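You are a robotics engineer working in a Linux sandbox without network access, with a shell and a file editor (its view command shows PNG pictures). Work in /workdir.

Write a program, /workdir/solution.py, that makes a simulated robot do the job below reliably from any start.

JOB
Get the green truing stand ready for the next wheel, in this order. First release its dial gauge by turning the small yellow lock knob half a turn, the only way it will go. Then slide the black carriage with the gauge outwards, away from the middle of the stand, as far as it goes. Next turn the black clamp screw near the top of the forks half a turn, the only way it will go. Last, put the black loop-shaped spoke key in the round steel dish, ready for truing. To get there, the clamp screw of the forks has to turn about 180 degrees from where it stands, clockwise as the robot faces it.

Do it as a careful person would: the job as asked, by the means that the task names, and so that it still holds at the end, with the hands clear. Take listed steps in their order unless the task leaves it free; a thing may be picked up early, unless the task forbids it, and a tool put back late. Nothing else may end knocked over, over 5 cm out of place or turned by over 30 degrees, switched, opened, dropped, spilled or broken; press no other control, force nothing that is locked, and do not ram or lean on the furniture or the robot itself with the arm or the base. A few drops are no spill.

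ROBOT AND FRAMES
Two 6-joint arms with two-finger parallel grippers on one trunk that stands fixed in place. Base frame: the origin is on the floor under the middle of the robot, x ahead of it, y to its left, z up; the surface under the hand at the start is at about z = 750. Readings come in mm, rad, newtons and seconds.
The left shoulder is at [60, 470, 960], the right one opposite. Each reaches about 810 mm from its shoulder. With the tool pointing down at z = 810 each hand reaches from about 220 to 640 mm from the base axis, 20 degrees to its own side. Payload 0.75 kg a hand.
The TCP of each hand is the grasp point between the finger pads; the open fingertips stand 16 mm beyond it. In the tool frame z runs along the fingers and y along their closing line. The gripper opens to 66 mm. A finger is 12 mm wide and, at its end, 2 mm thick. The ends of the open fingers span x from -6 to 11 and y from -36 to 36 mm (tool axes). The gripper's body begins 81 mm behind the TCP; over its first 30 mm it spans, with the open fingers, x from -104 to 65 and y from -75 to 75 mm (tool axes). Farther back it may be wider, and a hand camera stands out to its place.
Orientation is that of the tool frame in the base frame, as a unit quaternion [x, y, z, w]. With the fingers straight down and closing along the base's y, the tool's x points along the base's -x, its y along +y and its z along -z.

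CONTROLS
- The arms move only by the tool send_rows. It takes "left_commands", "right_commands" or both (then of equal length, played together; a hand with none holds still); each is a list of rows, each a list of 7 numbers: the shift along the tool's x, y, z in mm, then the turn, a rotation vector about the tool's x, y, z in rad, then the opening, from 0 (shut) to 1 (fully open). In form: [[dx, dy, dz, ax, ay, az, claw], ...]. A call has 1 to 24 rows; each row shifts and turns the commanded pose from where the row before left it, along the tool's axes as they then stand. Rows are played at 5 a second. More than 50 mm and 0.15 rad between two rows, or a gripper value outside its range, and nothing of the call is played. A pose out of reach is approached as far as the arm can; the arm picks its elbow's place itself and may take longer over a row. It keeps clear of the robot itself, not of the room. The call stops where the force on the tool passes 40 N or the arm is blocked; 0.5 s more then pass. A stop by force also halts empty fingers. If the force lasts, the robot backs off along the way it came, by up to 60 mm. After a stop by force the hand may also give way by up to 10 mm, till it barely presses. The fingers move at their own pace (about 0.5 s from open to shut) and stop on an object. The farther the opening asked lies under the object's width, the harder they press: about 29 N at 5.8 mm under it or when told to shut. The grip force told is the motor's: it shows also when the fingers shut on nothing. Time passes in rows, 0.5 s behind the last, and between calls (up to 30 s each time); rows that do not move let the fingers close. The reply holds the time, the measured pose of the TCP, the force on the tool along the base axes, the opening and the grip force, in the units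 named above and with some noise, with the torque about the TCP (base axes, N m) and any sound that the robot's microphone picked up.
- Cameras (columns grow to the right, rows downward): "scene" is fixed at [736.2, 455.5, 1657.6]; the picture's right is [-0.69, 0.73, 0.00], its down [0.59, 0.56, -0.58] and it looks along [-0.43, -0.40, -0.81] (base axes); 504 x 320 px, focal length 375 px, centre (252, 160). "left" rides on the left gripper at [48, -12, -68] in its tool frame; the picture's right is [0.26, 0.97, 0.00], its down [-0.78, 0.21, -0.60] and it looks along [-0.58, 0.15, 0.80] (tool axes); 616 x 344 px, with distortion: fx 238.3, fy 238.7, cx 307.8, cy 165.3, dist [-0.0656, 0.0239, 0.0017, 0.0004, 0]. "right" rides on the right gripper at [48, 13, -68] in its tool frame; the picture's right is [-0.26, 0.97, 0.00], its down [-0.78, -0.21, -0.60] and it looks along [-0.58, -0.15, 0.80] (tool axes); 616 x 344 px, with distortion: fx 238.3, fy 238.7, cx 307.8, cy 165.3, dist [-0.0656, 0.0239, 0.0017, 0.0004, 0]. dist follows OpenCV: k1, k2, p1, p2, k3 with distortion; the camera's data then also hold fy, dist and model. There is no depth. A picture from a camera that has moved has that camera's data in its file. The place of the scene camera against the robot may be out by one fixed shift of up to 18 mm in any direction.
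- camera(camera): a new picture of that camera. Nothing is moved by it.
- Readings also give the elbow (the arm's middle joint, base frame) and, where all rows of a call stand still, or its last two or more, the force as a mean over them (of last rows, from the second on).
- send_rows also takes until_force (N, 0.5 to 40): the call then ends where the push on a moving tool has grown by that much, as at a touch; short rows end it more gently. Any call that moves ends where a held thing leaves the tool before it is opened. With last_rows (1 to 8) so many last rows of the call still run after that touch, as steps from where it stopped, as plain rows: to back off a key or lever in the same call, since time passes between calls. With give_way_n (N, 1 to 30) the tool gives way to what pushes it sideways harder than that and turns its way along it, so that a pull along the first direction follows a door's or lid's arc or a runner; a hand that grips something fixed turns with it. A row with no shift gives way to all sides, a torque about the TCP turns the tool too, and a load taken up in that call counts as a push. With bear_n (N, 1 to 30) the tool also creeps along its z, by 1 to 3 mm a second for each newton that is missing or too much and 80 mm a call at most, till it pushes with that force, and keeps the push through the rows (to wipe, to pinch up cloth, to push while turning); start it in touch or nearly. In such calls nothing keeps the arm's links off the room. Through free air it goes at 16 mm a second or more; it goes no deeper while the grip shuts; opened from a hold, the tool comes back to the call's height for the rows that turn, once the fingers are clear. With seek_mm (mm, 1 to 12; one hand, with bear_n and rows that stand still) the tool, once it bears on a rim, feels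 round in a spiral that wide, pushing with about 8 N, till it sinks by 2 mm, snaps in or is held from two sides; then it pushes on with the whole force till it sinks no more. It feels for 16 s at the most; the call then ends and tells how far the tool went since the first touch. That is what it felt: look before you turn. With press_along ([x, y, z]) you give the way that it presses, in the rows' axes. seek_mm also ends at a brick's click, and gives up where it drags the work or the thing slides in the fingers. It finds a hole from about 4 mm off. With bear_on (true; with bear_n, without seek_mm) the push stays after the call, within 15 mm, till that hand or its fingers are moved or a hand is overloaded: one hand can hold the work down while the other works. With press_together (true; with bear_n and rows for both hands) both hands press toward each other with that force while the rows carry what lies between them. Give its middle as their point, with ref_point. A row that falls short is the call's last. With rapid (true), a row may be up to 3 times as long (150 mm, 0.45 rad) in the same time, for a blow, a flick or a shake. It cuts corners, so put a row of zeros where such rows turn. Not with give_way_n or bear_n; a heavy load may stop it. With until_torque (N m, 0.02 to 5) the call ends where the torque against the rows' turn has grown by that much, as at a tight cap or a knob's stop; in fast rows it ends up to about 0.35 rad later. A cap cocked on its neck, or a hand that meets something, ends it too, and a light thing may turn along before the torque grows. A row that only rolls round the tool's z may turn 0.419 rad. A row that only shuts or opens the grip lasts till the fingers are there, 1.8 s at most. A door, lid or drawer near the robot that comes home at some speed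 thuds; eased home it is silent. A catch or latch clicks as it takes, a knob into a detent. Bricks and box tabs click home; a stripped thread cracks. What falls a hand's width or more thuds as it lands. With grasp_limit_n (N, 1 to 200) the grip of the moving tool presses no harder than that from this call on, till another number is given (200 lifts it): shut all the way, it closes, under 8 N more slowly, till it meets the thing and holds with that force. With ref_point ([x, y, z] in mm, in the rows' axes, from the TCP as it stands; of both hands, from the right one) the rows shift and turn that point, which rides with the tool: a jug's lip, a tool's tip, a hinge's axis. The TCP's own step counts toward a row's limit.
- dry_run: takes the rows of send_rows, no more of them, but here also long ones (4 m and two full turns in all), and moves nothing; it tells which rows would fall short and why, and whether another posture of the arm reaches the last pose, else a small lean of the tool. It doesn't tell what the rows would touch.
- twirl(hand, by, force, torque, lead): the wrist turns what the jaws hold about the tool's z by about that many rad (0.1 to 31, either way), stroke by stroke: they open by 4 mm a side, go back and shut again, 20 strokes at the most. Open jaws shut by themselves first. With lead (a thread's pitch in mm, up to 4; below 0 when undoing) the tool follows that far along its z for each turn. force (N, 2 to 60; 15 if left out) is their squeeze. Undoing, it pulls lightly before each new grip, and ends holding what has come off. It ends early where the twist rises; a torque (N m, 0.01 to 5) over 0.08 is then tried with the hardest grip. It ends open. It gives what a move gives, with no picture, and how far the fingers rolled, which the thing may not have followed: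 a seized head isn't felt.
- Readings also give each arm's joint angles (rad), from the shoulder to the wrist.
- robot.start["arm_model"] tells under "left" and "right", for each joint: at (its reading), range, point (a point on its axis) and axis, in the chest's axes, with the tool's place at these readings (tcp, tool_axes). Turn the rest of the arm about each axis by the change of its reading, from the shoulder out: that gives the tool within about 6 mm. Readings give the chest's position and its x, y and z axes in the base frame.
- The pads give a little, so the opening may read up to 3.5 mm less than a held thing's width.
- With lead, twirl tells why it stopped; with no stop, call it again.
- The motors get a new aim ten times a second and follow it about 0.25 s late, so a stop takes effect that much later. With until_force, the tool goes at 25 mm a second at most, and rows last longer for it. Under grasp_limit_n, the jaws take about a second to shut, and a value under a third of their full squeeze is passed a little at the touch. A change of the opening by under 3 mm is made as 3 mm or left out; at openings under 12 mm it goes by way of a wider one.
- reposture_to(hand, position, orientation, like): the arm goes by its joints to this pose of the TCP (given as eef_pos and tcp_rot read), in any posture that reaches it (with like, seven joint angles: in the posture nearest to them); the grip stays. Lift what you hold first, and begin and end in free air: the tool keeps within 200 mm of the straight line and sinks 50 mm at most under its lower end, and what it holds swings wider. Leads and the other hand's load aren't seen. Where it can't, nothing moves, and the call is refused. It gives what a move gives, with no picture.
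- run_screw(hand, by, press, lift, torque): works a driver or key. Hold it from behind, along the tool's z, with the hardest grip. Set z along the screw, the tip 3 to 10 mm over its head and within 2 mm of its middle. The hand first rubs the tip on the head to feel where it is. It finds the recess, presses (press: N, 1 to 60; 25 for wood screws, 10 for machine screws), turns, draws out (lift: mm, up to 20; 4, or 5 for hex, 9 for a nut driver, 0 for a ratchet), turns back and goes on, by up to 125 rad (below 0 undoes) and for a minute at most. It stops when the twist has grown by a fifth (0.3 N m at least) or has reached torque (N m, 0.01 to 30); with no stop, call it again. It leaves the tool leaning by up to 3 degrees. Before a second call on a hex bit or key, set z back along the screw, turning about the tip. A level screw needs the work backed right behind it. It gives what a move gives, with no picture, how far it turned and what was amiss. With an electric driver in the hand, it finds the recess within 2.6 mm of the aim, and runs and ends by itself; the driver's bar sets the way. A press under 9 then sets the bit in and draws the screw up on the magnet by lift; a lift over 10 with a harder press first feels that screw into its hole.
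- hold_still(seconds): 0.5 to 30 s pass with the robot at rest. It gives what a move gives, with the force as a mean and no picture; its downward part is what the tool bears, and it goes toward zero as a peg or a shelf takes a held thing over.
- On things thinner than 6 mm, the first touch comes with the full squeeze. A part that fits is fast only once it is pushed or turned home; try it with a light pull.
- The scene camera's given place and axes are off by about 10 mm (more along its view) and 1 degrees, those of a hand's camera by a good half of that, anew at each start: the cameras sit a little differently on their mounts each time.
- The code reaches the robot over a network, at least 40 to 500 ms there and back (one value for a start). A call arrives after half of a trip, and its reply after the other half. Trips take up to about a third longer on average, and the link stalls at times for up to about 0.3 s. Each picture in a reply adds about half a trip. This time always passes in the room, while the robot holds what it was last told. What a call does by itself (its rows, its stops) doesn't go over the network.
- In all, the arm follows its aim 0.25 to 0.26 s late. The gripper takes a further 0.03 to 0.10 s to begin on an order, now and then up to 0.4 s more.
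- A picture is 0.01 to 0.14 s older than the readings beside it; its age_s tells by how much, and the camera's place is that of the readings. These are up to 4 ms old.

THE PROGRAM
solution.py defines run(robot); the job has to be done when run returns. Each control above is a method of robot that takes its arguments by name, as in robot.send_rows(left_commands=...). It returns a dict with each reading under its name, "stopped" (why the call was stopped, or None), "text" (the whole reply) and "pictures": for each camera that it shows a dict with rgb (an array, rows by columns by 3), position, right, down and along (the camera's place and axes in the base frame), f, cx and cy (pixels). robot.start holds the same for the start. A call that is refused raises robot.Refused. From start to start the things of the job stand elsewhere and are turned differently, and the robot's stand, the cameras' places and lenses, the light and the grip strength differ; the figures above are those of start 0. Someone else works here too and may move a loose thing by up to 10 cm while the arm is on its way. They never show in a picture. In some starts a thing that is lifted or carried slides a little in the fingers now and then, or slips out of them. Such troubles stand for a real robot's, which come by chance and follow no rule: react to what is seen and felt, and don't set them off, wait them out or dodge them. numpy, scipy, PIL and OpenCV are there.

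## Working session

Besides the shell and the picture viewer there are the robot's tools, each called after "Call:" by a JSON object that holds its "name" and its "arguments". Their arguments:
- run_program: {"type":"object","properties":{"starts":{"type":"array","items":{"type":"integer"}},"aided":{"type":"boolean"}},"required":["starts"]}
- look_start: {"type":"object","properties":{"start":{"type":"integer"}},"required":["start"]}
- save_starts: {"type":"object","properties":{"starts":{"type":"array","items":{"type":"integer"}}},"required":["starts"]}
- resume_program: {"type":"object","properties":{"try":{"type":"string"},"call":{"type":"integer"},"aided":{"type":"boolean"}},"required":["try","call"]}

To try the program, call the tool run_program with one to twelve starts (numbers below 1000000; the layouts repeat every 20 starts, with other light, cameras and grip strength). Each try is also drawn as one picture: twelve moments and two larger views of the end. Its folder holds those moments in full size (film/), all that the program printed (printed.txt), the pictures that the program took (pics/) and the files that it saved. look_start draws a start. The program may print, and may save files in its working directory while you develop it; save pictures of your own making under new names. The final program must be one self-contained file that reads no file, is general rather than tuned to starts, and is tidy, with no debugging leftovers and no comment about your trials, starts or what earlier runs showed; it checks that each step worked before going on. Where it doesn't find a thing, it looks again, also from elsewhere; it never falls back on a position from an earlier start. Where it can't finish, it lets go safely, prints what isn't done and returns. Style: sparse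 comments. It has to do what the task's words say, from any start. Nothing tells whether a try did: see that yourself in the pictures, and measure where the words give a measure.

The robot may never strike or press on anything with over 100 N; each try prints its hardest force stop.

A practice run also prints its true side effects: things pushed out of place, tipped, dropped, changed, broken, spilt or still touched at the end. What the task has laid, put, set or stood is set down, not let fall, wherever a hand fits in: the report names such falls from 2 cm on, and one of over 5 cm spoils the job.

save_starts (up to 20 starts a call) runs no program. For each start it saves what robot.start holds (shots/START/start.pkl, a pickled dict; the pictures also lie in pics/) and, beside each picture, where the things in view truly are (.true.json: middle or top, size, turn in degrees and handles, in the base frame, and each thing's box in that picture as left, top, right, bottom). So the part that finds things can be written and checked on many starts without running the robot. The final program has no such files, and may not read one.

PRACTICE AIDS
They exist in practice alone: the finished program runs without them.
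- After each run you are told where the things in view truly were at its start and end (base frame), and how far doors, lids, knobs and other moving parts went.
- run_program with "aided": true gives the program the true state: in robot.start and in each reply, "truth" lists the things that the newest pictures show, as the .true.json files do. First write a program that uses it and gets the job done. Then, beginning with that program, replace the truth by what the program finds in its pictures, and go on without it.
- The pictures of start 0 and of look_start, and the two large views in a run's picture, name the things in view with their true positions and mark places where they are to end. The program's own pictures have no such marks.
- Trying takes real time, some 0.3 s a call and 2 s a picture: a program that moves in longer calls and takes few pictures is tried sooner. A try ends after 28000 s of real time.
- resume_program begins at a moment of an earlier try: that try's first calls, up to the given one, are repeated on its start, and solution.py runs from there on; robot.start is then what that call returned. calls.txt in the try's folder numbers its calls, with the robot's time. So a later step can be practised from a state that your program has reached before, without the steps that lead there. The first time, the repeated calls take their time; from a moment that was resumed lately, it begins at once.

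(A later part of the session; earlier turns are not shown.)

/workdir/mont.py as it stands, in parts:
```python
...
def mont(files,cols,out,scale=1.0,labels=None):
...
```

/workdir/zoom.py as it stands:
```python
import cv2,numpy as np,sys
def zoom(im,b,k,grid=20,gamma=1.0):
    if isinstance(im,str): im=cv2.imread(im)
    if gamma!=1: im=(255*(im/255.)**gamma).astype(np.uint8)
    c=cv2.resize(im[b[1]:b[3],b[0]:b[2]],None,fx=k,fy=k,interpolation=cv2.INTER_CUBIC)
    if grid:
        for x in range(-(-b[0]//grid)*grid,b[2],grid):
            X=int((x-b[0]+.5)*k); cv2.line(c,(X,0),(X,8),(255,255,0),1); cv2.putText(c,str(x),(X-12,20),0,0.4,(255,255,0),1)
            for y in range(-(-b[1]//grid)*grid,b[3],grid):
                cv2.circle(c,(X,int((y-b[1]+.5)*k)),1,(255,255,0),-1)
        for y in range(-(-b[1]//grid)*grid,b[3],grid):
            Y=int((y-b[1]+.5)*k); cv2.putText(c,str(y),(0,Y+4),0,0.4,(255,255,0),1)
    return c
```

```bash
cd /workdir && cat src/arm.py src/job.py src/devlog.py src/e8.py dev.py
```

```text
# How far each joint's command must lead it, backwards and forwards, before it moves (rad).
DEAD_BAND = np.array([(-2, 2), (-31, 7), (-3, 5), (-2, 2), (-3, 1), (-2, 2)]) / 1000


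class Failed(Exception):
    pass


class Hand:
    """One arm. Poses are true ones: the readings plus the error that the camera has shown."""

    def __init__(self, robot, name):
        self.robot, self.name = robot, name
        self.chain = Chain(robot.start, name)
        self.take(robot.start)
        self.aim = self.read
        self.claw = 1.0
        self.shift, self.twist = np.zeros(3), np.eye(3)
        self.mount = self.given_mount(View(robot.start["pictures"][name]))

    def take(self, reply):
        self.read = (np.array(reply[self.name + "_eef_pos"], float),
                     Rot.from_quat(reply[self.name + "_tcp_rot"]).as_matrix())
        self.joints = np.array(reply[self.name + "_joint angles"], float)
        self.width = float(reply[self.name + "_gripper_width"])
        self.force = np.array(reply[self.name + "_ft_force"], float)
        self.moment = np.array(reply[self.name + "_moment"], float)
        self.reply = reply

    @property
    def pose(self):
        return self.read[0] + self.shift, self.twist @ self.read[1]

    def as_read(self, p, R):
        return p - self.shift, self.twist.T @ R

    def play(self, aims, width=None, step=25.0, turn=0.12, rest=0, **options):
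        """Moves the commanded pose through aims, given as readings. Returns why it stopped, if it did."""
        if width is not None:
            self.claw = float(np.clip(width / OPEN, 0, 1))
        rows = []
        p, R = self.aim
        for p1, R1 in aims:
            w = rotvec(R.T @ R1)
            n = max(1, int(np.ceil(max(np.linalg.norm(p1 - p) / step, np.linalg.norm(w) / turn))))
            for k in range(n):
                rows.append([*(rot(w * k / n).T @ R.T @ (p1 - p) / n), *(w / n), self.claw])
            p, R = p1, R1
        rows += [[0, 0, 0, 0, 0, 0, self.claw]] * rest
        self.aim = p, R
        for k in range(0, len(rows), 24):
            commands = {self.name + "_commands": np.array(rows[k:k + 24], float).tolist()}
            self.take(self.robot.send_rows(**commands, **options))
            if self.reply["stopped"]:
                log(self.name, 'STOP', self.reply["stopped"], self.force)  # DEV
                self.aim = self.read
                return self.reply["stopped"]
        return None

    def move(self, p, R, **options):
        return self.play([self.as_read(p, R)], **options)

    def nudge(self, shift, **options):
        return self.play([(self.aim[0] + shift, self.aim[1])], **options)

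    def grip(self, width, **options):
        return self.play([self.aim], width, rest=2, **options)

    def place_of(self, point):
        p, R = self.pose
        return p + R @ point

    def steer(self, point, target, R, held=False, **options):
        """One step that brings a point of the tool to a target, aiming each joint past its friction.

        A held tool starts afresh from where it is, so that no side load builds up."""
        arm = self.pose[1] @ point
        miss = np.r_[target - self.place_of(point), rotvec(R @ self.pose[1].T)]
        J = self.chain.jacobian(self.joints)
        lag = before = damped_inverse(J) @ gap(self.read, self.aim)
        weight = np.r_[np.ones(3), np.full(3, 80.0 if held else 35.0)]

        def solve(damping):
            q = self.joints.copy()
            for _ in range(4):
                J, moved = self.chain.jacobian(q), gap(self.chain.fk(self.joints), self.chain.fk(q))
                lever = rot(moved[3:]) @ arm
                moved[:3] += lever - arm
                B = np.vstack([J[:3] + np.cross(J[3:].T, lever).T, J[3:]]) * weight[:, None]
                pull = B.T @ (weight * (miss - moved)) - damping * (q - self.joints)[self.chain.live]
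                q[self.chain.live] += np.linalg.solve(B.T @ B + np.diag(damping), pull)
            return (q - self.joints)[self.chain.live]

        need = solve(np.array([30, 30, 30, 30, 30, 9.0]))
        if -0.012 < need[1] < 0.004:
            need = solve(np.array([30, 1e8, 30, 30, 30, 9.0]))
        low, high = DEAD_BAND.T
        if held:
            lag = np.clip(lag, low, high)
        lag = np.where(need > 0.0015, np.maximum(lag, high), np.where(need < -0.0015, np.minimum(lag, low), lag))
        if abs(need[1]) <= 0.0015:
            lag[1] = np.clip(lag[1], -0.012, 0.002)
        aims = []
        for change in (lag, lag + need) if abs(lag[1] - before[1]) > 0.008 else (lag + need,):
            q = self.joints.copy()
            q[self.chain.live] += change
            step = gap(self.chain.fk(self.joints), self.chain.fk(q))
            aims.append((self.read[0] + step[:3], rot(step[3:]) @ self.read[1]))
        self.need, self.lag = need, lag  # DEV
        return self.play(aims, step=8.0, turn=0.05, rest=1, **options)

    def settle(self, point, target, R, tol=0.8, tries=8):
        for k in range(tries):
            if np.linalg.norm(target - self.place_of(point)) < tol and np.linalg.norm(rotvec(R @ self.pose[1].T)) < 0.07:
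                return True
            if self.steer(point, target, R):
                return False
            if DEBUG: log('   settle', k, 'need', 1e3 * self.need, 'lag', 1e3 * self.lag, 'miss', target - self.place_of(point), np.degrees(rotvec(R @ self.pose[1].T)))  # DEV
        return np.linalg.norm(target - self.place_of(point)) < 2.5 * tol

    def given_mount(self, view):
        p, R = self.read
        return R.T @ view.R, R.T @ (view.t - p)

    def picture(self):
        reply = self.robot.camera(camera=self.name)
        TRUTH.update({t['name']: t for t in (reply.get('truth') or [])})  # DEV
        return View(reply["pictures"][self.name])

    def find_mount(self, view):
        """Finds the camera's true place on the hand from the outlines of the fingers."""
        R, t = self.given_mount(view)
        R, t, score = PoseFit(view, fingers(self.width), R, t, t, 0.5, 4.0).solve(40, 3)
        self.mount = R, t
        return score

    def look(self):
        view = self.picture()
        p, R = self.pose
        view.R, view.t = R @ self.mount[0], p + R @ self.mount[1]
        view.covered = finger_mask(view, self.width, *self.mount)
        return view

    def locate(self, stand, without=(), sigma=(1.0, 3.0)):
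        """Takes a picture and corrects the tool's pose by the stand in it; the view is in the stand's frame."""
        view = self.look()
        t, R = stand.to_own(view.t, view.R)
        pivot = stand.to_own(*self.pose)[0]
        view.R, view.t, view.score = PoseFit(view, stand.solids(without), R, t, pivot, *sigma).solve()
        if view.score > 0.45:
            t, R = stand.to_base(view.t, view.R)
            R = R @ self.mount[0].T
            self.shift, self.twist = t - R @ self.mount[1] - self.read[0], R @ self.read[1].T
        return view
FINGERTIP = np.array([7.8, 0.0, TIP_Z])


def lean(rise, roll=0.0):
    """The tool on the knob's side, camera underneath, raised and then rolled about the knob's axis (degrees)."""
    rise = np.radians(rise)
    return rot(Y * np.radians(roll)) @ frame([0, -np.cos(rise), -np.sin(rise)], X)


def sight(hand, stand, without=(), sigma=(1.0, 3.0)):
    for attempt in range(3):
        view = hand.locate(stand, without, sigma)
        log('    sight %.2f' % view.score, hand.shift, np.degrees(rotvec(hand.twist)), 'true', np.array(true()))  # DEV
        if view.score > 0.45:
            return view
        sigma = (3.0, 8.0)
    raise Failed("the stand was lost from view")


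def read_knob(hand, stand, expected):
    view = sight(hand, stand, ("knob",))
    turn, score = best_setting(view, lambda a: [paddle(a, stand.slide).across(Y)], np.radians(np.arange(0, 180, 6)))
    keep('knob', view)  # DEV
    if score < 0.2:
        raise Failed("the lock knob could not be made out")
    turn = np.degrees(turn)
    turn += 180 * np.round((expected - turn) / 180)
    stand.knob = np.radians(turn)
    log('  knob %.1f (%.2f) true %.1f' % (turn, score, true()[0]))  # DEV
    return turn


def close_in(hand, stand, point, place, R, stops, without=()):
    """Brings a point of the tool to a place on the stand along the fingers, looking at each stop."""
    for out in stops:
        hand.settle(point, *stand.to_base(place - out * R[:, 2], R), tol=1.5)
        sight(hand, stand, without)
    hand.settle(point, *stand.to_base(place, R))
    log('  in', stand.to_own(hand.place_of(point), R)[0] - place, *state(hand))  # DEV


def back_out(hand, distance=45.0):
    p, R = hand.pose
    hand.steer(np.zeros(3), p - distance * R[:, 2], R)


def relax(hand):
    hand.steer(np.zeros(3), *hand.pose, held=True)


def knob_stroke(hand, stand, rise, first, last, depth, opening):
    """Pinches the knob and rolls the hand about its axis. Returns the knob's turn in degrees."""
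    log('stroke', rise, first, last)  # DEV
    point = FINGERTIP - lean(rise).T @ [0, 0.15 * rise - 6.3, -depth]
    place = KNOB + (0.5 - stand.slide) * X
    R = lean(rise, first)
    hand.move(*stand.to_base(place - 45 * R[:, 2], R), width=opening)
    close_in(hand, stand, point, place, R, (24, 9))
    hand.grip(0)
    log('  shut', *state(hand))  # DEV
    turn = np.degrees(stand.knob)
    if hand.width > 3:
        for roll in np.linspace(first, last, int(np.ceil((last - first) / 6)) + 1)[1:]:
            here = stand.to_own(hand.place_of(point), R)[0]
            # Leaning on the carriage's inner stop keeps it from sliding before its turn.
            here[0] = KNOB[0] + 2.0
            stopped = hand.steer(point, *stand.to_base(here, lean(rise, roll)), held=True)
            log('  roll %.1f' % np.degrees(np.arctan2(-hand.pose[1][2, 1], hand.pose[1][0, 1])), *state(hand))  # DEV
            if stopped or np.linalg.norm(hand.force) > 33 or hand.moment @ stand.axes[:, 1] < -1.0:
                break
        relax(hand)
    hand.grip(opening + 2)
    turn = read_knob(hand, stand, min(turn + 20, 150) if turn > 60 else turn + 45)
    back_out(hand)
    return turn


def upper_stroke(hand, stand):
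    """The rise and the farthest roll away from the robot that leave the elbow well bent."""
    for rise, roll in ((58, 21), (54, 21), (50, 21), (48, 19), (48, 17), (48, 15)):
        p, R = stand.to_base(KNOB, lean(rise, roll))
        if np.linalg.norm(p - 205 * R[:, 2] - hand.chain.point[1]) < 562:
            break
    return rise, roll


def swing(hand, stand, *leans):
    poses = [stand.to_base(KNOB - 75 * lean(*angles)[:, 2], lean(*angles)) for angles in leans]
    hand.play([hand.as_read(*pose) for pose in poses])


def release_knob(hand, stand):
    """Turns the knob to its stop in short strokes; it lies too low for the hand to roll far."""
    rise, top = upper_stroke(hand, stand)
    R = lean(rise)
    hand.move(*stand.to_base(KNOB + [0, 120, 220], R))
    hand.move(*stand.to_base(KNOB - 80 * R[:, 2], R), width=33, rest=2)
    sight(hand, stand, sigma=(3.0, 7.0))
    turn, low = read_knob(hand, stand, 0), False
    arc = [(rise, 5), (76, -10), (76, -35), (76, -55)]
    for _ in range(14):
        if turn > 176:
            break
        if low != (top + 82 < turn < 154):
            low = not low
            swing(hand, stand, *(arc if low else arc[::-1]))
        if low:
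            turn = knob_stroke(hand, stand, 76, -60, min(-34, 104 - turn), 5.5, 30)
        elif turn >= 154:
            turn = knob_stroke(hand, stand, rise, max(turn - 180, -20), max(160 - turn, 0) + 4, 7, 33)
        elif turn < 25:
            turn = knob_stroke(hand, stand, rise, -20, top - 3, 8, 33)
        else:
            turn = knob_stroke(hand, stand, rise, np.clip(turn - 60, -20, top - 8), top, 12, 33)
    if low:
        swing(hand, stand, *arc[::-1])
    if turn <= 170:
        raise Failed("the lock knob would not turn to its stop")


def read_slide(hand, stand, expected):
    stand.slide = expected
    view = sight(hand, stand, ("knob", "carriage"))

    def shape(slide):
        return [s.across(X) for s in carriage(slide) + [paddle(stand.knob, slide)]]

    stand.slide, score = best_setting(view, shape, np.arange(-2, TRAVEL + 4, 2.0), 0.15)
    keep('slide', view)  # DEV
    log('  slide %.1f (%.2f) true %.1f' % (stand.slide, score, true()[1]))  # DEV
    return stand.slide


def slide_carriage(hand, stand):
    """Pinches the carriage's foot and draws it along the rail until it stops."""
    R = lean(50)
    for _ in range(3):
        place = np.array([KNOB[0] - stand.slide, 98.0, 25.0])
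        hand.move(*stand.to_base(place - 55 * R[:, 2], R), width=46)
        close_in(hand, stand, FINGERTIP, place, R, (35, 15))
        hand.grip(20)
        log('  shut', *state(hand))  # DEV
        begin = here = stand.to_own(hand.place_of(FINGERTIP), R)[0]
        left, stalled = TRAVEL - stand.slide, 0
        for _ in range(24):
            gone = begin[0] - here[0]
            goal = begin - X * min(gone + 7, max(left + 2, gone + 2))
            if hand.steer(FINGERTIP, *stand.to_base(goal, R)):
                break
            before, here = here, stand.to_own(hand.place_of(FINGERTIP), R)[0]
            log('  pull', here - begin, *state(hand))  # DEV
            stalled = stalled + 1 if before[0] - here[0] < 0.5 else 0
            if stalled >= (2 if gone > left - 3 else 5):
                break
        relax(hand)
        hand.grip(46)
        back_out(hand)
        if read_slide(hand, stand, stand.slide + begin[0] - here[0]) > TRAVEL - 2:
            return
    raise Failed("the carriage did not reach its outer stop")


def facing_screw(roll):
    return rot(X * np.radians(roll)) @ frame(X, -Y)


def read_screw(hand, stand, expected):
    view = sight(hand, stand, ("screw",))
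    turn, score = best_setting(view, lambda a: [wing(a).across(X)], np.radians(np.arange(0, 180, 6)))
    keep('screw', view)  # DEV
    turn = np.degrees(turn)
    turn += 180 * np.round((expected - turn) / 180)
    stand.screw = np.radians(turn)
    log('  screw %.1f (%.2f) true %.1f' % (turn, score, true()[2]))  # DEV
    return turn


def turn_screw(hand, stand):
    """Pinches the wing of the clamp screw and rolls it half a turn clockwise."""
    point = np.array([2.0, 0.0, 9.0])
    route = [(WING + [-130, -30, 90], frame([1, 0, -1], Y)), (WING - 90 * X, facing_screw(180))]
    route += [(WING - 90 * X, facing_screw(roll)) for roll in (120, 60, 0)]
    hand.play([hand.as_read(*stand.to_base(*pose)) for pose in route], width=24, rest=2)
    sight(hand, stand, sigma=(3.0, 7.0))
    hand.settle(point, *stand.to_base(WING - 45 * X, facing_screw(0)), tol=2)
    turn = read_screw(hand, stand, 0)
    goal = turn + 180
    close_in(hand, stand, point, WING, facing_screw(turn), (22,))
    hand.grip(0)
    log('  shut', *state(hand))  # DEV
    for roll in np.linspace(turn, goal + 2, 15)[1:]:
        stopped = hand.steer(point, hand.place_of(point), stand.axes @ facing_screw(roll), held=True)
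        log('  roll %.1f' % np.degrees(np.arctan2(-hand.pose[1][2, 1], -hand.pose[1][1, 1])), *state(hand))  # DEV
        if stopped:
            break
    relax(hand)
    hand.grip(24)
    read_screw(hand, stand, goal)
    back_out(hand, 35)
    read_screw(hand, stand, goal)
    hand.play([hand.as_read(*stand.to_base(*pose)) for pose in route[1::-1]])
import pickle
DEBUG = False
TRUTH = {}
VIEWS = []
np.set_printoptions(precision=1, suppress=True, linewidth=220)


def log(*a):
    with open('log.txt', 'a') as f:
        print(*a, file=f)


def true():
    t = lambda n: TRUTH.get(n, {}).get('now', np.nan)
    return 180 - t('lock knob of the gauge'), t('gauge carriage'), t('clamp screw of the forks')


def keep(tag, v, **more):
    VIEWS.append(dict(tag=tag, rgb=v.rgb, R=v.R, t=v.t, f=v.f, c=v.c, dist=v.dist, covered=v.covered, true=true(), truth=dict(TRUTH), **more))
    pickle.dump(VIEWS, open('views.pkl', 'wb'))


def state(h):
    return 'lag', h.aim[0] - h.read[0], 'F', h.force, 'M', 100 * h.moment, 'w', h.width
def run(robot):
    L, Rt = Hand(robot, 'left'), Hand(robot, 'right')
    TRUTH.update({t['name']: t for t in robot.start['truth']})
    O = np.array(TRUTH['truing stand']['centre']); O[2] = 750
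    S = Stand(O, 0)
    home = L.pose, Rt.pose
    for h in (L, Rt):
        log('mount', h.find_mount(View(robot.start['pictures'][h.name])), h.mount[1])
    release_knob(L, S)
    slide_carriage(L, S)
    L.move(*S.to_base(KNOB + [-40, 120, 220], lean(60)))
    down = frame(-Z, Y)
    L.move(np.array([330, 330, 1050.]), down, width=66)
    turn_screw(Rt, S)
    Rt.move(np.array([280, -300, 1080.]), down)
    K, D = np.array(TRUTH['spoke key']['centre']), np.array(TRUTH['steel parts dish']['centre'])
    for tag, P, h in (('key', K, 170), ('key', K, 100), ('key', K, 50), ('key', K, 190), ('dish', D, 190), ('dish', D, 110)):
        L.move(P + [-0.1 * h, 0, h], down, rest=2)
        v = L.look()
        keep(tag, v, read=L.read, mount=L.mount, shift=L.shift, twist=L.twist, w=L.width)
    keep('scene', View(robot.camera(camera='scene')['pictures']['scene']))
import sys,json,pickle,glob,os
import numpy as np,cv2
np.set_printoptions(precision=2,suppress=True,linewidth=160)
from mont import mont
from zoom import zoom
def load(*parts):
    g={}
    exec('\n'.join(open(f'/workdir/src/{p}.py').read() for p in parts),g)
    return g
def pic(path):
    path=path[:-4] if path.endswith('.png') else path
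    d=json.load(open(path+'.json')); d['rgb']=cv2.imread(path+'.png')[...,::-1].copy(); return d
def overlay(g,v,sol,R,t,k=2,b=None,gamma=.7,im=None):
    ln=g['Outline'](v,sol,R,t,2.0); s=g['support'](v,ln)
    b=b or (0,0,v.w,v.h)
    if im is None: im=zoom(v.rgb[...,::-1].copy(),b,k,0,gamma)
    for p,q in zip(ln.uv,s): cv2.circle(im,tuple(int(a) for a in np.round((p+.5-b[:2])*k-.5)),1,(0,255,0) if q>.4 else (255,0,255),-1)
    return im
def adjust(g,items,model,par,free,reaches=(4,3,2,2),prior=3.0,verbose=True):
    """items: dicts with v,R,t (current), R0,t0,st,ss (priors), args. Joint Gauss-Newton on poses and parameters."""
    rot,rotvec=g['rot'],g['rotvec']; p0=dict(par)
    for reach in reaches:
        m=len(free); blocks=[]
        for it in items:
            acc=[]
            for v,args in it.get('views') or [(it['v'],it.get('args',{}))]:
                sol=model(par,**args); ln=g['Outline'](v,sol,it['R'],it['t'])
                d,tr=g['find_edges'](v,ln,reach)
                Jp=np.zeros((len(d),m))
                for k,n in enumerate(free):
                    q=dict(par); q[n]+=.05
                    Jp[:,k]=((v.project(ln.points(model(q,**args))[0],it['R'],it['t'])-ln.uv)*ln.n).sum(1)/.05
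                Jx=np.stack([((v.project(ln.P,rot(e[:3]*1e-4)@it['R'],it['t']+e[3:]*1e-4)-ln.uv)*ln.n).sum(1)/1e-4 for e in np.eye(6)],1)
                acc.append((d,tr,Jp,Jx))
            d,tr,Jp,Jx=[np.concatenate(a) for a in zip(*acc)]
            x0=np.r_[rotvec(it['R']@it['R0'].T),it['t']-it['t0']]; W=1/np.r_[[np.radians(it['st'])]*3,[it['ss']]*3]**2
            blocks.append([d,tr,Jp,Jx,x0,W,np.zeros(6)])
        dp=np.zeros(m); pv=np.array([par[n]-p0[n] for n in free])
        for sc in np.array([2,1,.7,.5])*max(reach/2.5,1):
            A=np.eye(m)/prior**2; b=-pv/prior**2; keep=[]
            for d,tr,Jp,Jx,x0,W,dx in blocks:
                w=.3*tr/(1+((d-Jp@dp-Jx@dx)/sc)**2)**2
                Hxx=np.linalg.inv((Jx.T*w)@Jx+np.diag(W)); Hpx=(Jp.T*w)@Jx; bx=(Jx.T*w)@d-W*x0
                A+=(Jp.T*w)@Jp-Hpx@Hxx@Hpx.T; b+=(Jp.T*w)@d-Hpx@Hxx@bx; keep.append((Hxx,Hpx,bx))
            dp=np.linalg.solve(A,b)
            for B,(Hxx,Hpx,bx) in zip(blocks,keep): B[6]=Hxx@(bx-Hpx.T@dp)
        for k,n in enumerate(free): par[n]+=dp[k]
        for it,B in zip(items,blocks): it['R']=rot(B[6][:3])@it['R']; it['t']=it['t']+B[6][3:]
    sd=np.sqrt(np.diag(np.linalg.inv(A)))
    if verbose: print(' '.join(f'{n}={par[n]:.2f}({s:.2f})' for n,s in zip(free,sd)))
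    return par
def view_of(g,d):
    R,f,c=d['R'],d['f'],d['c']
    v=g['View'](dict(rgb=d['rgb'],position=d['t'],right=R[:,0],down=R[:,1],along=R[:,2],f=f[0],fy=f[1],cx=c[0],cy=c[1],dist=d['dist'])); v.covered=d['covered']
    return v
def views(run): return pickle.load(open(f'/workdir/runs/{run}/views.pkl','rb'))
```

```bash
cd /workdir && cat mont.py zoom.py lg.sh show_truth.py && ls runs && ls runs/010_start19 && ./lg.sh runs/010_start19 170 | head -150; nproc
```

```text
import sys,cv2,numpy as np
def mont(files,cols,out,scale=1.0,labels=None):
    ims=[cv2.imread(f) if isinstance(f,str) else f for f in files]
    h=max(i.shape[0] for i in ims);w=max(i.shape[1] for i in ims)
    rows=(len(ims)+cols-1)//cols
    M=np.zeros((rows*h,cols*w,3),np.uint8)
    for k,i in enumerate(ims):
        r,c=divmod(k,cols)
        M[r*h:r*h+i.shape[0],c*w:c*w+i.shape[1]]=i
        cv2.putText(M,str(labels[k] if labels else k),(c*w+4,r*h+16),0,0.6,(0,255,255),2)
    if scale!=1: M=cv2.resize(M,None,fx=scale,fy=scale,interpolation=cv2.INTER_AREA if scale<1 else cv2.INTER_CUBIC)
    cv2.imwrite(out,M)
if __name__=='__main__':
    mont(sys.argv[4:],int(sys.argv[2]),sys.argv[1],float(sys.argv[3]),[f.split('/')[-1][:-4] for f in sys.argv[4:]])
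import cv2,numpy as np,sys
def zoom(im,b,k,grid=20,gamma=1.0):
    if isinstance(im,str): im=cv2.imread(im)
    if gamma!=1: im=(255*(im/255.)**gamma).astype(np.uint8)
    c=cv2.resize(im[b[1]:b[3],b[0]:b[2]],None,fx=k,fy=k,interpolation=cv2.INTER_CUBIC)
    if grid:
        for x in range(-(-b[0]//grid)*grid,b[2],grid):
            X=int((x-b[0]+.5)*k); cv2.line(c,(X,0),(X,8),(255,255,0),1); cv2.putText(c,str(x),(X-12,20),0,0.4,(255,255,0),1)
            for y in range(-(-b[1]//grid)*grid,b[3],grid):
                cv2.circle(c,(X,int((y-b[1]+.5)*k)),1,(255,255,0),-1)
        for y in range(-(-b[1]//grid)*grid,b[3],grid):
            Y=int((y-b[1]+.5)*k); cv2.putText(c,str(y),(0,Y+4),0,0.4,(255,255,0),1)
    return c
#!/bin/bash
sed 's/  */ /g; s/\[ /[/g' "$1/log.txt" | cut -c1-${2:-170}
import json,pickle,sys,glob
import numpy as np
for s in map(int,sys.argv[1:]):
    th={}
    for c in ['scene','right','left']:
        for t in json.load(open(f'shots/{s}/pics/000_{c}.true.json'))['things']:
            th.setdefault(t['name'],t).setdefault('seen',[]).append(c[0] if 'box' in t else '-')
    d=pickle.load(open(f'shots/{s}/start.pkl','rb'))
    print('==',s,'L',d['left_eef_pos'],'R',d['right_eef_pos'],'chest',d['chest position'],d['chest axes'][0],'scene',d['pictures']['scene']['position'],d['pictures']['scene']['f'],d['pictures']['left']['f'],d['pictures']['left']['rgb'].shape, d['pictures']['scene']['rgb'].shape)
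    for n,t in th.items():
        if n in('moving fork','gauge plunger'):continue
        print('  ',n[:12],{k:v for k,v in t.items() if k not in('name','box','moves','tilt')})
002_start0
003_start1
003_start12
003_start19
003_start6
004_start0
005_start0
005_start19
006_start16
006_start19
007_start0
008_start0
009_start10
010_start19
calls.txt
film
film.png
log.txt
pics
printed.txt
solution.py
views.pkl
mount 0.5735501709360209 [47.2 -13.1 -68.5]
mount 0.5833071649058866 [47.6 13.4 -63.4]
 sight 0.74 [0.1 -0.4 -0.3] [-0.1 -1. 4. ] true [0. 0. 0.]
 sight 0.73 [0.2 -0.5 -0.3] [-0.2 -1. 4. ] true [0. 0. 0.]
 knob 0.1 (0.35) true 0.0
stroke 48 -20 12
 sight 0.63 [0.3 3.3 -0.7] [0.1 -0.6 4. ] true [0. 0. 0.]
 sight 0.63 [0.3 3.1 -0.5] [0.1 -0.6 4. ] true [0. 0. 0.]
 in [0.6 0.1 0. ] lag [0.8 -1. -2.6] F [-10.7 9.7 6. ] M [-12. 20. -24.] w 32.9
 shut lag [1.7 -0.6 -1.5] F [-7.9 8.8 6.5] M [-23. 21. -14.] w 24.1
 roll -14.6 lag [2.5 -0.2 -3.2] F [-17.7 14.2 7.3] M [10. -39. 56.] w 24.1
 roll -9.4 lag [2.6 -0.1 -3.4] F [-18.8 14. 7.3] M [-25. -40. 34.] w 24.1
 roll -3.9 lag [2.5 0.2 -3.7] F [-19.6 15.1 7.6] M [2. -41. 36.] w 24.1
 roll 2.3 lag [2.2 -0.1 -3.5] F [-24.8 20.2 10.3] M [-22. -39. 64.] w 24.3
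 sight 0.64 [0.8 -2. -0.8] [-0.2 -0.8 3.8] true [21.7 -0. 0. ]
 knob 21.1 (0.48) true 21.7
stroke 48 -20 12
 sight 0.64 [0.6 2.8 -0.6] [0.1 -0.6 3.8] true [21.7 -0. 0. ]
 sight 0.66 [0.5 3.4 -0.8] [0.1 -0.6 3.9] true [21.7 -0. 0. ]
 in [-0.1 -0. -0. ] lag [2.6 -0.4 2.2] F [-9.7 6.9 3.6] M [-4. 0. 9.] w 32.2
 shut lag [3.1 0.1 2.3] F [-6.3 6.7 2.7] M [0. -21. 28.] w 21.2
 roll -14.5 lag [2.6 0.2 -2.6] F [-19.7 16.9 8.8] M [-10. -33. 30.] w 7.7
 roll -9.3 lag [2.4 -0. -3.8] F [-20.8 18.6 9.6] M [-10. -44. 34.] w 7.7
 roll -4.0 lag [2.2 0.3 -3.6] F [-22.1 18.4 9. ] M [-10. -39. 29.] w 7.7
 roll 1.4 lag [2.1 0.1 -3.6] F [-22.6 17.3 7.2] M [-16. -36. 26.] w 7.7
 roll 6.8 lag [1.8 0.7 -4. ] F [-22.3 16.1 7.1] M [-18. -38. 30.] w 7.7
 roll 12.0 lag [1.3 0.9 -3.8] F [-24.3 17.5 8.4] M [4. -45. 26.] w 7.7
 sight 0.67 [0.3 -3.3 -1.1] [-0.1 -0.6 3.8] true [94.7 -0. 0. ]
 knob 97.8 (0.46) true 94.7
stroke 76 -60 -34
 sight 0.21 [0.3 -3.3 -1.1] [-0.1 -0.6 3.8] true [94.7 -0. 0. ]
 sight 0.69 [-15.9 -6.6 -6.9] [-2.2 3.3 -0.9] true [94.7 -0. 0. ]
 sight 0.72 [-14.9 -7.7 -6.8] [-2.4 2.8 -1.1] true [94.7 -0. 0. ]
 in [0.5 0.3 -0.5] lag [1.5 -0.2 1.5] F [-5.1 6.4 3.6] M [4. -20. 32.] w 29.7
 shut lag [2.1 -0.2 2.1] F [-6.5 6.2 3.8] M [20. -10. 15.] w 23.8
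 roll -54.9 lag [5.1 -5.3 21.1] F [-2.6 1.1 -7.6] M [21. -29. 19.] w 23.2
 roll -49.1 lag [6.2 -4.1 20.9] F [-1.7 -0.4 -8.6] M [36. -36. 16.] w 5.9
 roll -44.5 lag [5.9 -3.5 10. ] F [-14.8 12.5 4.9] M [28. -26. 7.] w 5.8
 roll -39.2 lag [7.2 -2.1 8.4] F [-14.6 11. 7.2] M [56. -23. 22.] w 5.8
 roll -33.6 lag [9. -1.2 7.8] F [-17.9 16.2 8.3] M [25. -22. -19.] w 5.8
 sight 0.75 [-10.1 -11.5 2.2] [-4.1 0.1 -0.1] true [53.4 -0. 0. ]
 knob 54.5 (0.40) true 53.4
stroke 48 -5.543227349252888 15
 sight 0.30 [-10.1 -11.5 2.2] [-4.1 0.1 -0.1] true [53.4 -0. 0. ]
 sight 0.59 [0.2 -1.7 0.9] [-0.8 -1.3 4. ] true [53.4 -0. 0. ]
 sight 0.64 [0.9 -0.8 -0.2] [-0.5 -0.9 3.9] true [53.4 -0. 0. ]
 in [0.6 -0. -0.2] lag [2.3 -2. 2.5] F [-11.9 9.8 3.1] M [-3. 10. -4.] w 31.9
 shut lag [3. -1.4 2.3] F [-3.1 4.4 4.9] M [9. 47. -14.] w 5.8
 roll -0.7 lag [2. 1.1 -4.2] F [-17. 11.6 6. ] M [-26. -41. 23.] w 5.8
 roll 4.5 lag [1.7 0.3 -3.9] F [-18.4 14.7 5.7] M [-23. -36. 28.] w 5.8
 roll 9.5 lag [1.2 0.8 -3.8] F [-19. 12.2 5.3] M [0. -42. 25.] w 5.8
 roll 14.7 lag [0.8 0.8 -3.9] F [-21.4 14.7 5.7] M [-44. -40. 28.] w 5.8
 sight 0.65 [0.3 -3.4 -1.4] [-0.1 -0.6 3.7] true [104.5 0. 0. ]
 knob 106.7 (0.49) true 104.5
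stroke 76 -60 -34
 sight 0.22 [0.3 -3.4 -1.4] [-0.1 -0.6 3.7] true [104.5 0. 0. ]
 sight 0.70 [-15.9 -6.8 -6.6] [-2.2 3.3 -0.8] true [104.5 0. 0. ]
 sight 0.73 [-14.8 -7.7 -6.9] [-2.4 2.8 -1.1] true [104.5 0. 0. ]
 in [0.6 0. -0.2] lag [-0. -2.1 2.1] F [-1. 3.5 3.6] M [-3. 19. -31.] w 29.9
 shut lag [0.6 -2.1 2.9] F [0.9 0.7 2.2] M [-11. 45. -22.] w 24.3
 roll -54.7 lag [5.9 -5.3 21.4] F [-1.9 0.2 -10. ] M [16. -40. 28.] w 24.3
 roll -49.5 lag [6.4 -5.6 21.6] F [-0.2 -1.8 -8.9] M [21. -43. 12.] w 24.3
 roll -44.8 lag [5.2 -3.4 9.7] F [-8.6 7.6 2.2] M [44. -30. 14.] w 24.3
 roll -39.7 lag [6.4 -2.7 9.4] F [-7.2 5.6 2.7] M [45. -18. 6.] w 24.1
 roll -34.0 lag [7.3 -1.7 8.7] F [-8.2 6.2 0.3] M [40. -3. -14.] w 23.8
 sight 0.72 [-10.4 -11.4 2.1] [-4.2 0.1 -0.2] true [117.8 0. 0. ]
 knob 116.9 (0.45) true 117.8
stroke 76 -60 -34
 sight 0.73 [-14.7 -7.8 -6.7] [-2.8 2.8 -1.1] true [117.8 0. 0. ]
 sight 0.72 [-14.9 -7.5 -7. ] [-2.7 2.8 -1.1] true [117.8 0. 0. ]
 in [0.3 -0.9 0.8] lag [2.5 -2.2 2.7] F [-7.5 9. 2.6] M [4. -33. 20.] w 31.9
 shut lag [3.1 -1.9 4.6] F [-6. 5.4 2.4] M [14. -10. 14.] w 23.8
 roll -54.8 lag [6.1 -5.5 21.1] F [-2.8 1.9 -6.6] M [-1. -42. 17.] w 23.8
 roll -49.4 lag [6.4 -5.2 21.7] F [-3. 0.4 -7.2] M [23. -39. 30.] w 23.9
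 roll -44.7 lag [5.7 -3.4 9.5] F [-9.8 9.4 1.8] M [25. -31. 15.] w 23.8
 roll -39.2 lag [6.9 -2.3 8.1] F [-11.7 8.9 4.4] M [48. -22. 12.] w 23.8
 roll -34.0 lag [8.2 -1.1 6.3] F [-11.9 9. 5.6] M [49. -17. 7.] w 23.8
 sight 0.72 [-10.3 -11.5 1.9] [-4.2 0.3 -0.2] true [141.2 -0. 0. ]
 knob 140.4 (0.48) true 141.2
stroke 76 -60 -36.39881499478062
 sight 0.72 [-15. -7.6 -6.5] [-2.7 2.7 -1. ] true [141.2 -0. 0. ]
 sight 0.72 [-14.7 -8. -6.8] [-2.7 2.8 -1.2] true [141.2 -0. 0. ]
 in [0.2 -0.7 -0.2] lag [3.9 0.6 3.5] F [0.6 -5.4 -2. ] M [1. -2. 1.] w 31.5
 shut lag [4.5 0.2 4. ] F [-1.6 1.2 0.2] M [2. -8. -10.] w 24.1
 roll -53.8 lag [7. -5.1 21.7] F [-1.5 -0.2 -8.1] M [12. -41. 41.] w 24.1
 roll -47.8 lag [6.4 -5.7 22. ] F [-0.7 -3.3 -8.4] M [34. -15. 37.] w 24.1
 roll -42.4 lag [5.8 -3.4 10.2] F [-7.1 6.3 1. ] M [7. -22. -12.] w 24.1
 roll -36.6 lag [7.4 -2.2 8.4] F [-9.6 7.6 3.7] M [48. -20. 11.] w 24.1
 sight 0.72 [-11.3 -11.6 1.2] [-4.1 0.4 -0.5] true [161.9 -0. 0. ]
 knob 160.8 (0.49) true 161.9
stroke 48 -19.153849931347395 4
 sight 0.22 [-11.3 -11.6 1.2] [-4.1 0.4 -0.5] true [161.9 -0. 0. ]
 sight 0.61 [0.5 2. 2.3] [-0.6 -1.2 4. ] true [161.9 -0. 0. ]
 sight 0.64 [0.5 2.4 -0.2] [-0.2 -0.7 3.9] true [161.9 -0. 0. ]
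 in [-0.2 0.6 -0.5] lag [3.2 -1.1 3.2] F [-9.1 5.2 2. ] M [-3. -22. 32.] w 32.0
 shut lag [3.5 -1. 3.3] F [-6.9 4.1 1. ] M [1. -17. 32.] w 23.8
 roll -13.3 lag [2.8 -0.1 -3.5] F [-12.3 7. 5.7] M [23. -57. 26.] w 23.9
 roll -7.7 lag [3. -0. -3.5] F [-15.8 11.3 5.5] M [4. -43. 33.] w 23.8
 roll -2.1 lag [2.9 0.2 -3.5] F [-14.6 10.2 4. ] M [-25. -40. 27.] w 23.9
 roll 4.1 lag [3.1 0.5 -3.2] F [-20. 12.4 5.1] M [-12. -68. 52.] w 23.8
 sight 0.58 [1.8 -2. -0.9] [-0.2 -0.5 3.3] true [180. 1. 0.]
 knob 180.5 (0.50) true 180.0
 sight 0.71 [1.5 -2.2 0.6] [-0.7 -0.6 3.3] true [180. 1. 0.]
 sight 0.67 [1.5 -3.2 0.9] [-0.9 -0.6 3.3] true [180. 1. 0.]
 in [-0. 0.1 0.9] lag [3.6 -0.7 2.8] F [-3.8 3.6 2. ] M [-2. 16. -12.] w 45.7
 shut lag [3.5 -0.8 2.8] F [-1.6 1.1 1.9] M [-2. 32. -42.] w 33.8
 pull [-8.1 -0.2 0.1] lag [3.6 -3.4 17.9] F [20.8 -18.6 -8.4] M [4. 4. -19.] w 33.8
 pull [-16.9 -0.5 0.2] lag [4.8 -3.2 17.8] F [20.9 -17.8 -8. ] M [30. 38. -40.] w 33.8
 pull [-25.7 -0.6 0.1] lag [4.5 -3. 17.6] F [19.8 -17.2 -8.1] M [-7. 45. -45.] w 33.8
 pull [-34.2 -0.6 0.2] lag [3.8 -2.9 17.3] F [18.7 -16. -8.9] M [-12. 50. -47.] w 33.8
 pull [-39.3 -0.6 0.7] lag [0.6 -2.9 16.6] F [25.9 -23. -12.3] M [2. 77. -86.] w 33.8
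 pull [-39.3 -0.7 0.8] lag [-4.3 -0.1 3.9] F [19.6 -19.4 -6.8] M [7. -39. 5.] w 33.8
 pull [-39.4 -0.6 1. ] lag [-6.6 0.5 2.8] F [12. -14.6 -3.1] M [-35. -39. -10.] w 33.8
 sight 0.62 [0.6 -1.6 0. ] [-0.4 -1. 3.7] true [180. 40. 0.]
 slide 39.8 (0.63) true 40.0
 sight 0.58 [9.7 -8. 4.9] [-4.6 1.4 -1.6] true [180. 40. 0.]
 sight 0.60 [10. -7.1 5.1] [-5.1 1.6 -2.3] true [180. 40. 0.]
 screw 2.4 (0.47) true 0.0
 sight 0.64 [9.7 -7.1 4.2] [-5.2 1.4 -2.3] true [180. 40. 0.]
 in [-0.1 -0. 0. ] lag [1.7 0.9 -4.7] F [-7.1 -11. 5.9] M [9. -31. -28.] w 23.9
 shut lag [1.5 0.1 -4.6] F [-4.6 -2.7 3.2] M [1. -3. -44.] w 6.8
 roll 15.0 lag [-0.4 0.4 -2.7] F [-1.6 -7.3 6. ] M [-12. 15. -9.] w 6.8
 roll 27.9 lag [-0.6 0.8 -0. ] F [-1.1 -4.2 -0.7] M [-8. -19. -29.] w 6.8
 roll 40.7 lag [-0.5 0.6 -0.1] F [-1.6 -4.9 2.2] M [-9. -10. -19.] w 7.0
 roll 53.9 lag [-0.5 0.4 -0.3] F [-1.8 -4.2 2. ] M [-6. 31. 4.] w 7.0
 roll 66.6 lag [-0.4 0.4 -0.5] F [-2.2 -5.9 2.6] M [-14. 53. 18.] w 7.0
 roll 79.9 lag [0.3 0.6 -0.2] F [-2. -5.2 1.9] M [-12. 11. 3.] w 7.2
 roll 92.8 lag [-0. 0.6 -0.5] F [-2.1 -6.9 2.5] M [-9. 47. 32.] w 7.2
 roll 106.0 lag [-0.1 0.7 -0.8] F [-4.3 -4.9 1.8] M [-3. 25. 39.] w 7.2
 roll 118.9 lag [0.1 0.8 -1.3] F [-4.4 -0.3 3.2] M [-10. 60. -2.] w 7.2
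 roll 132.0 lag [0.2 1. -1.3] F [-3.9 -0.5 1.5] M [-10. 52. 8.] w 7.2
 roll 145.3 lag [0.2 1.2 -1.2] F [-4.1 -2.4 2.6] M [-17. 48. 31.] w 7.0
 roll 158.2 lag [0.6 -0.5 12.3] F [6. 11.7 -12.5] M [-6. -44. 8.] w 6.8
 roll 171.2 lag [0.2 -1.4 4.6] F [3.9 7.7 -5.5] M [0. 4. 10.] w 6.8
 roll -176.2 lag [0.3 -0.9 4.7] F [3.9 6.1 -5.5] M [-6. -14. -8.] w 6.8
 sight 0.46 [9.1 -7.8 3.8] [-4.8 1.2 -1.8] true [180. 40. 184.7]
 screw 184.5 (0.61) true 184.7
 sight 0.63 [8.8 -7.6 4.2] [-4.6 0.7 -1.7] true [180. 40. 184.7]
 screw 185.6 (0.52) true 184.7
2
```

View /workdir/start0/pics/000_scene.png

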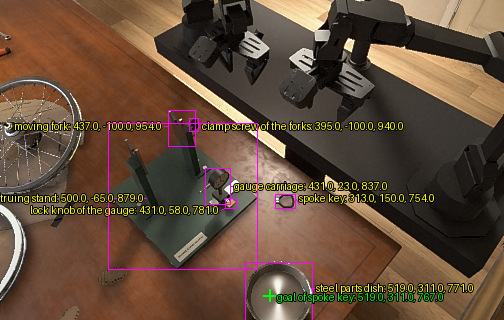

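```bash
cd /workdir && python3 -c "
from mont import mont
mont([f'shots/{s}/pics/000_scene.png' for s in range(20)],4,'v/sc.png',0.9)
"
```

```text
(no output)
```

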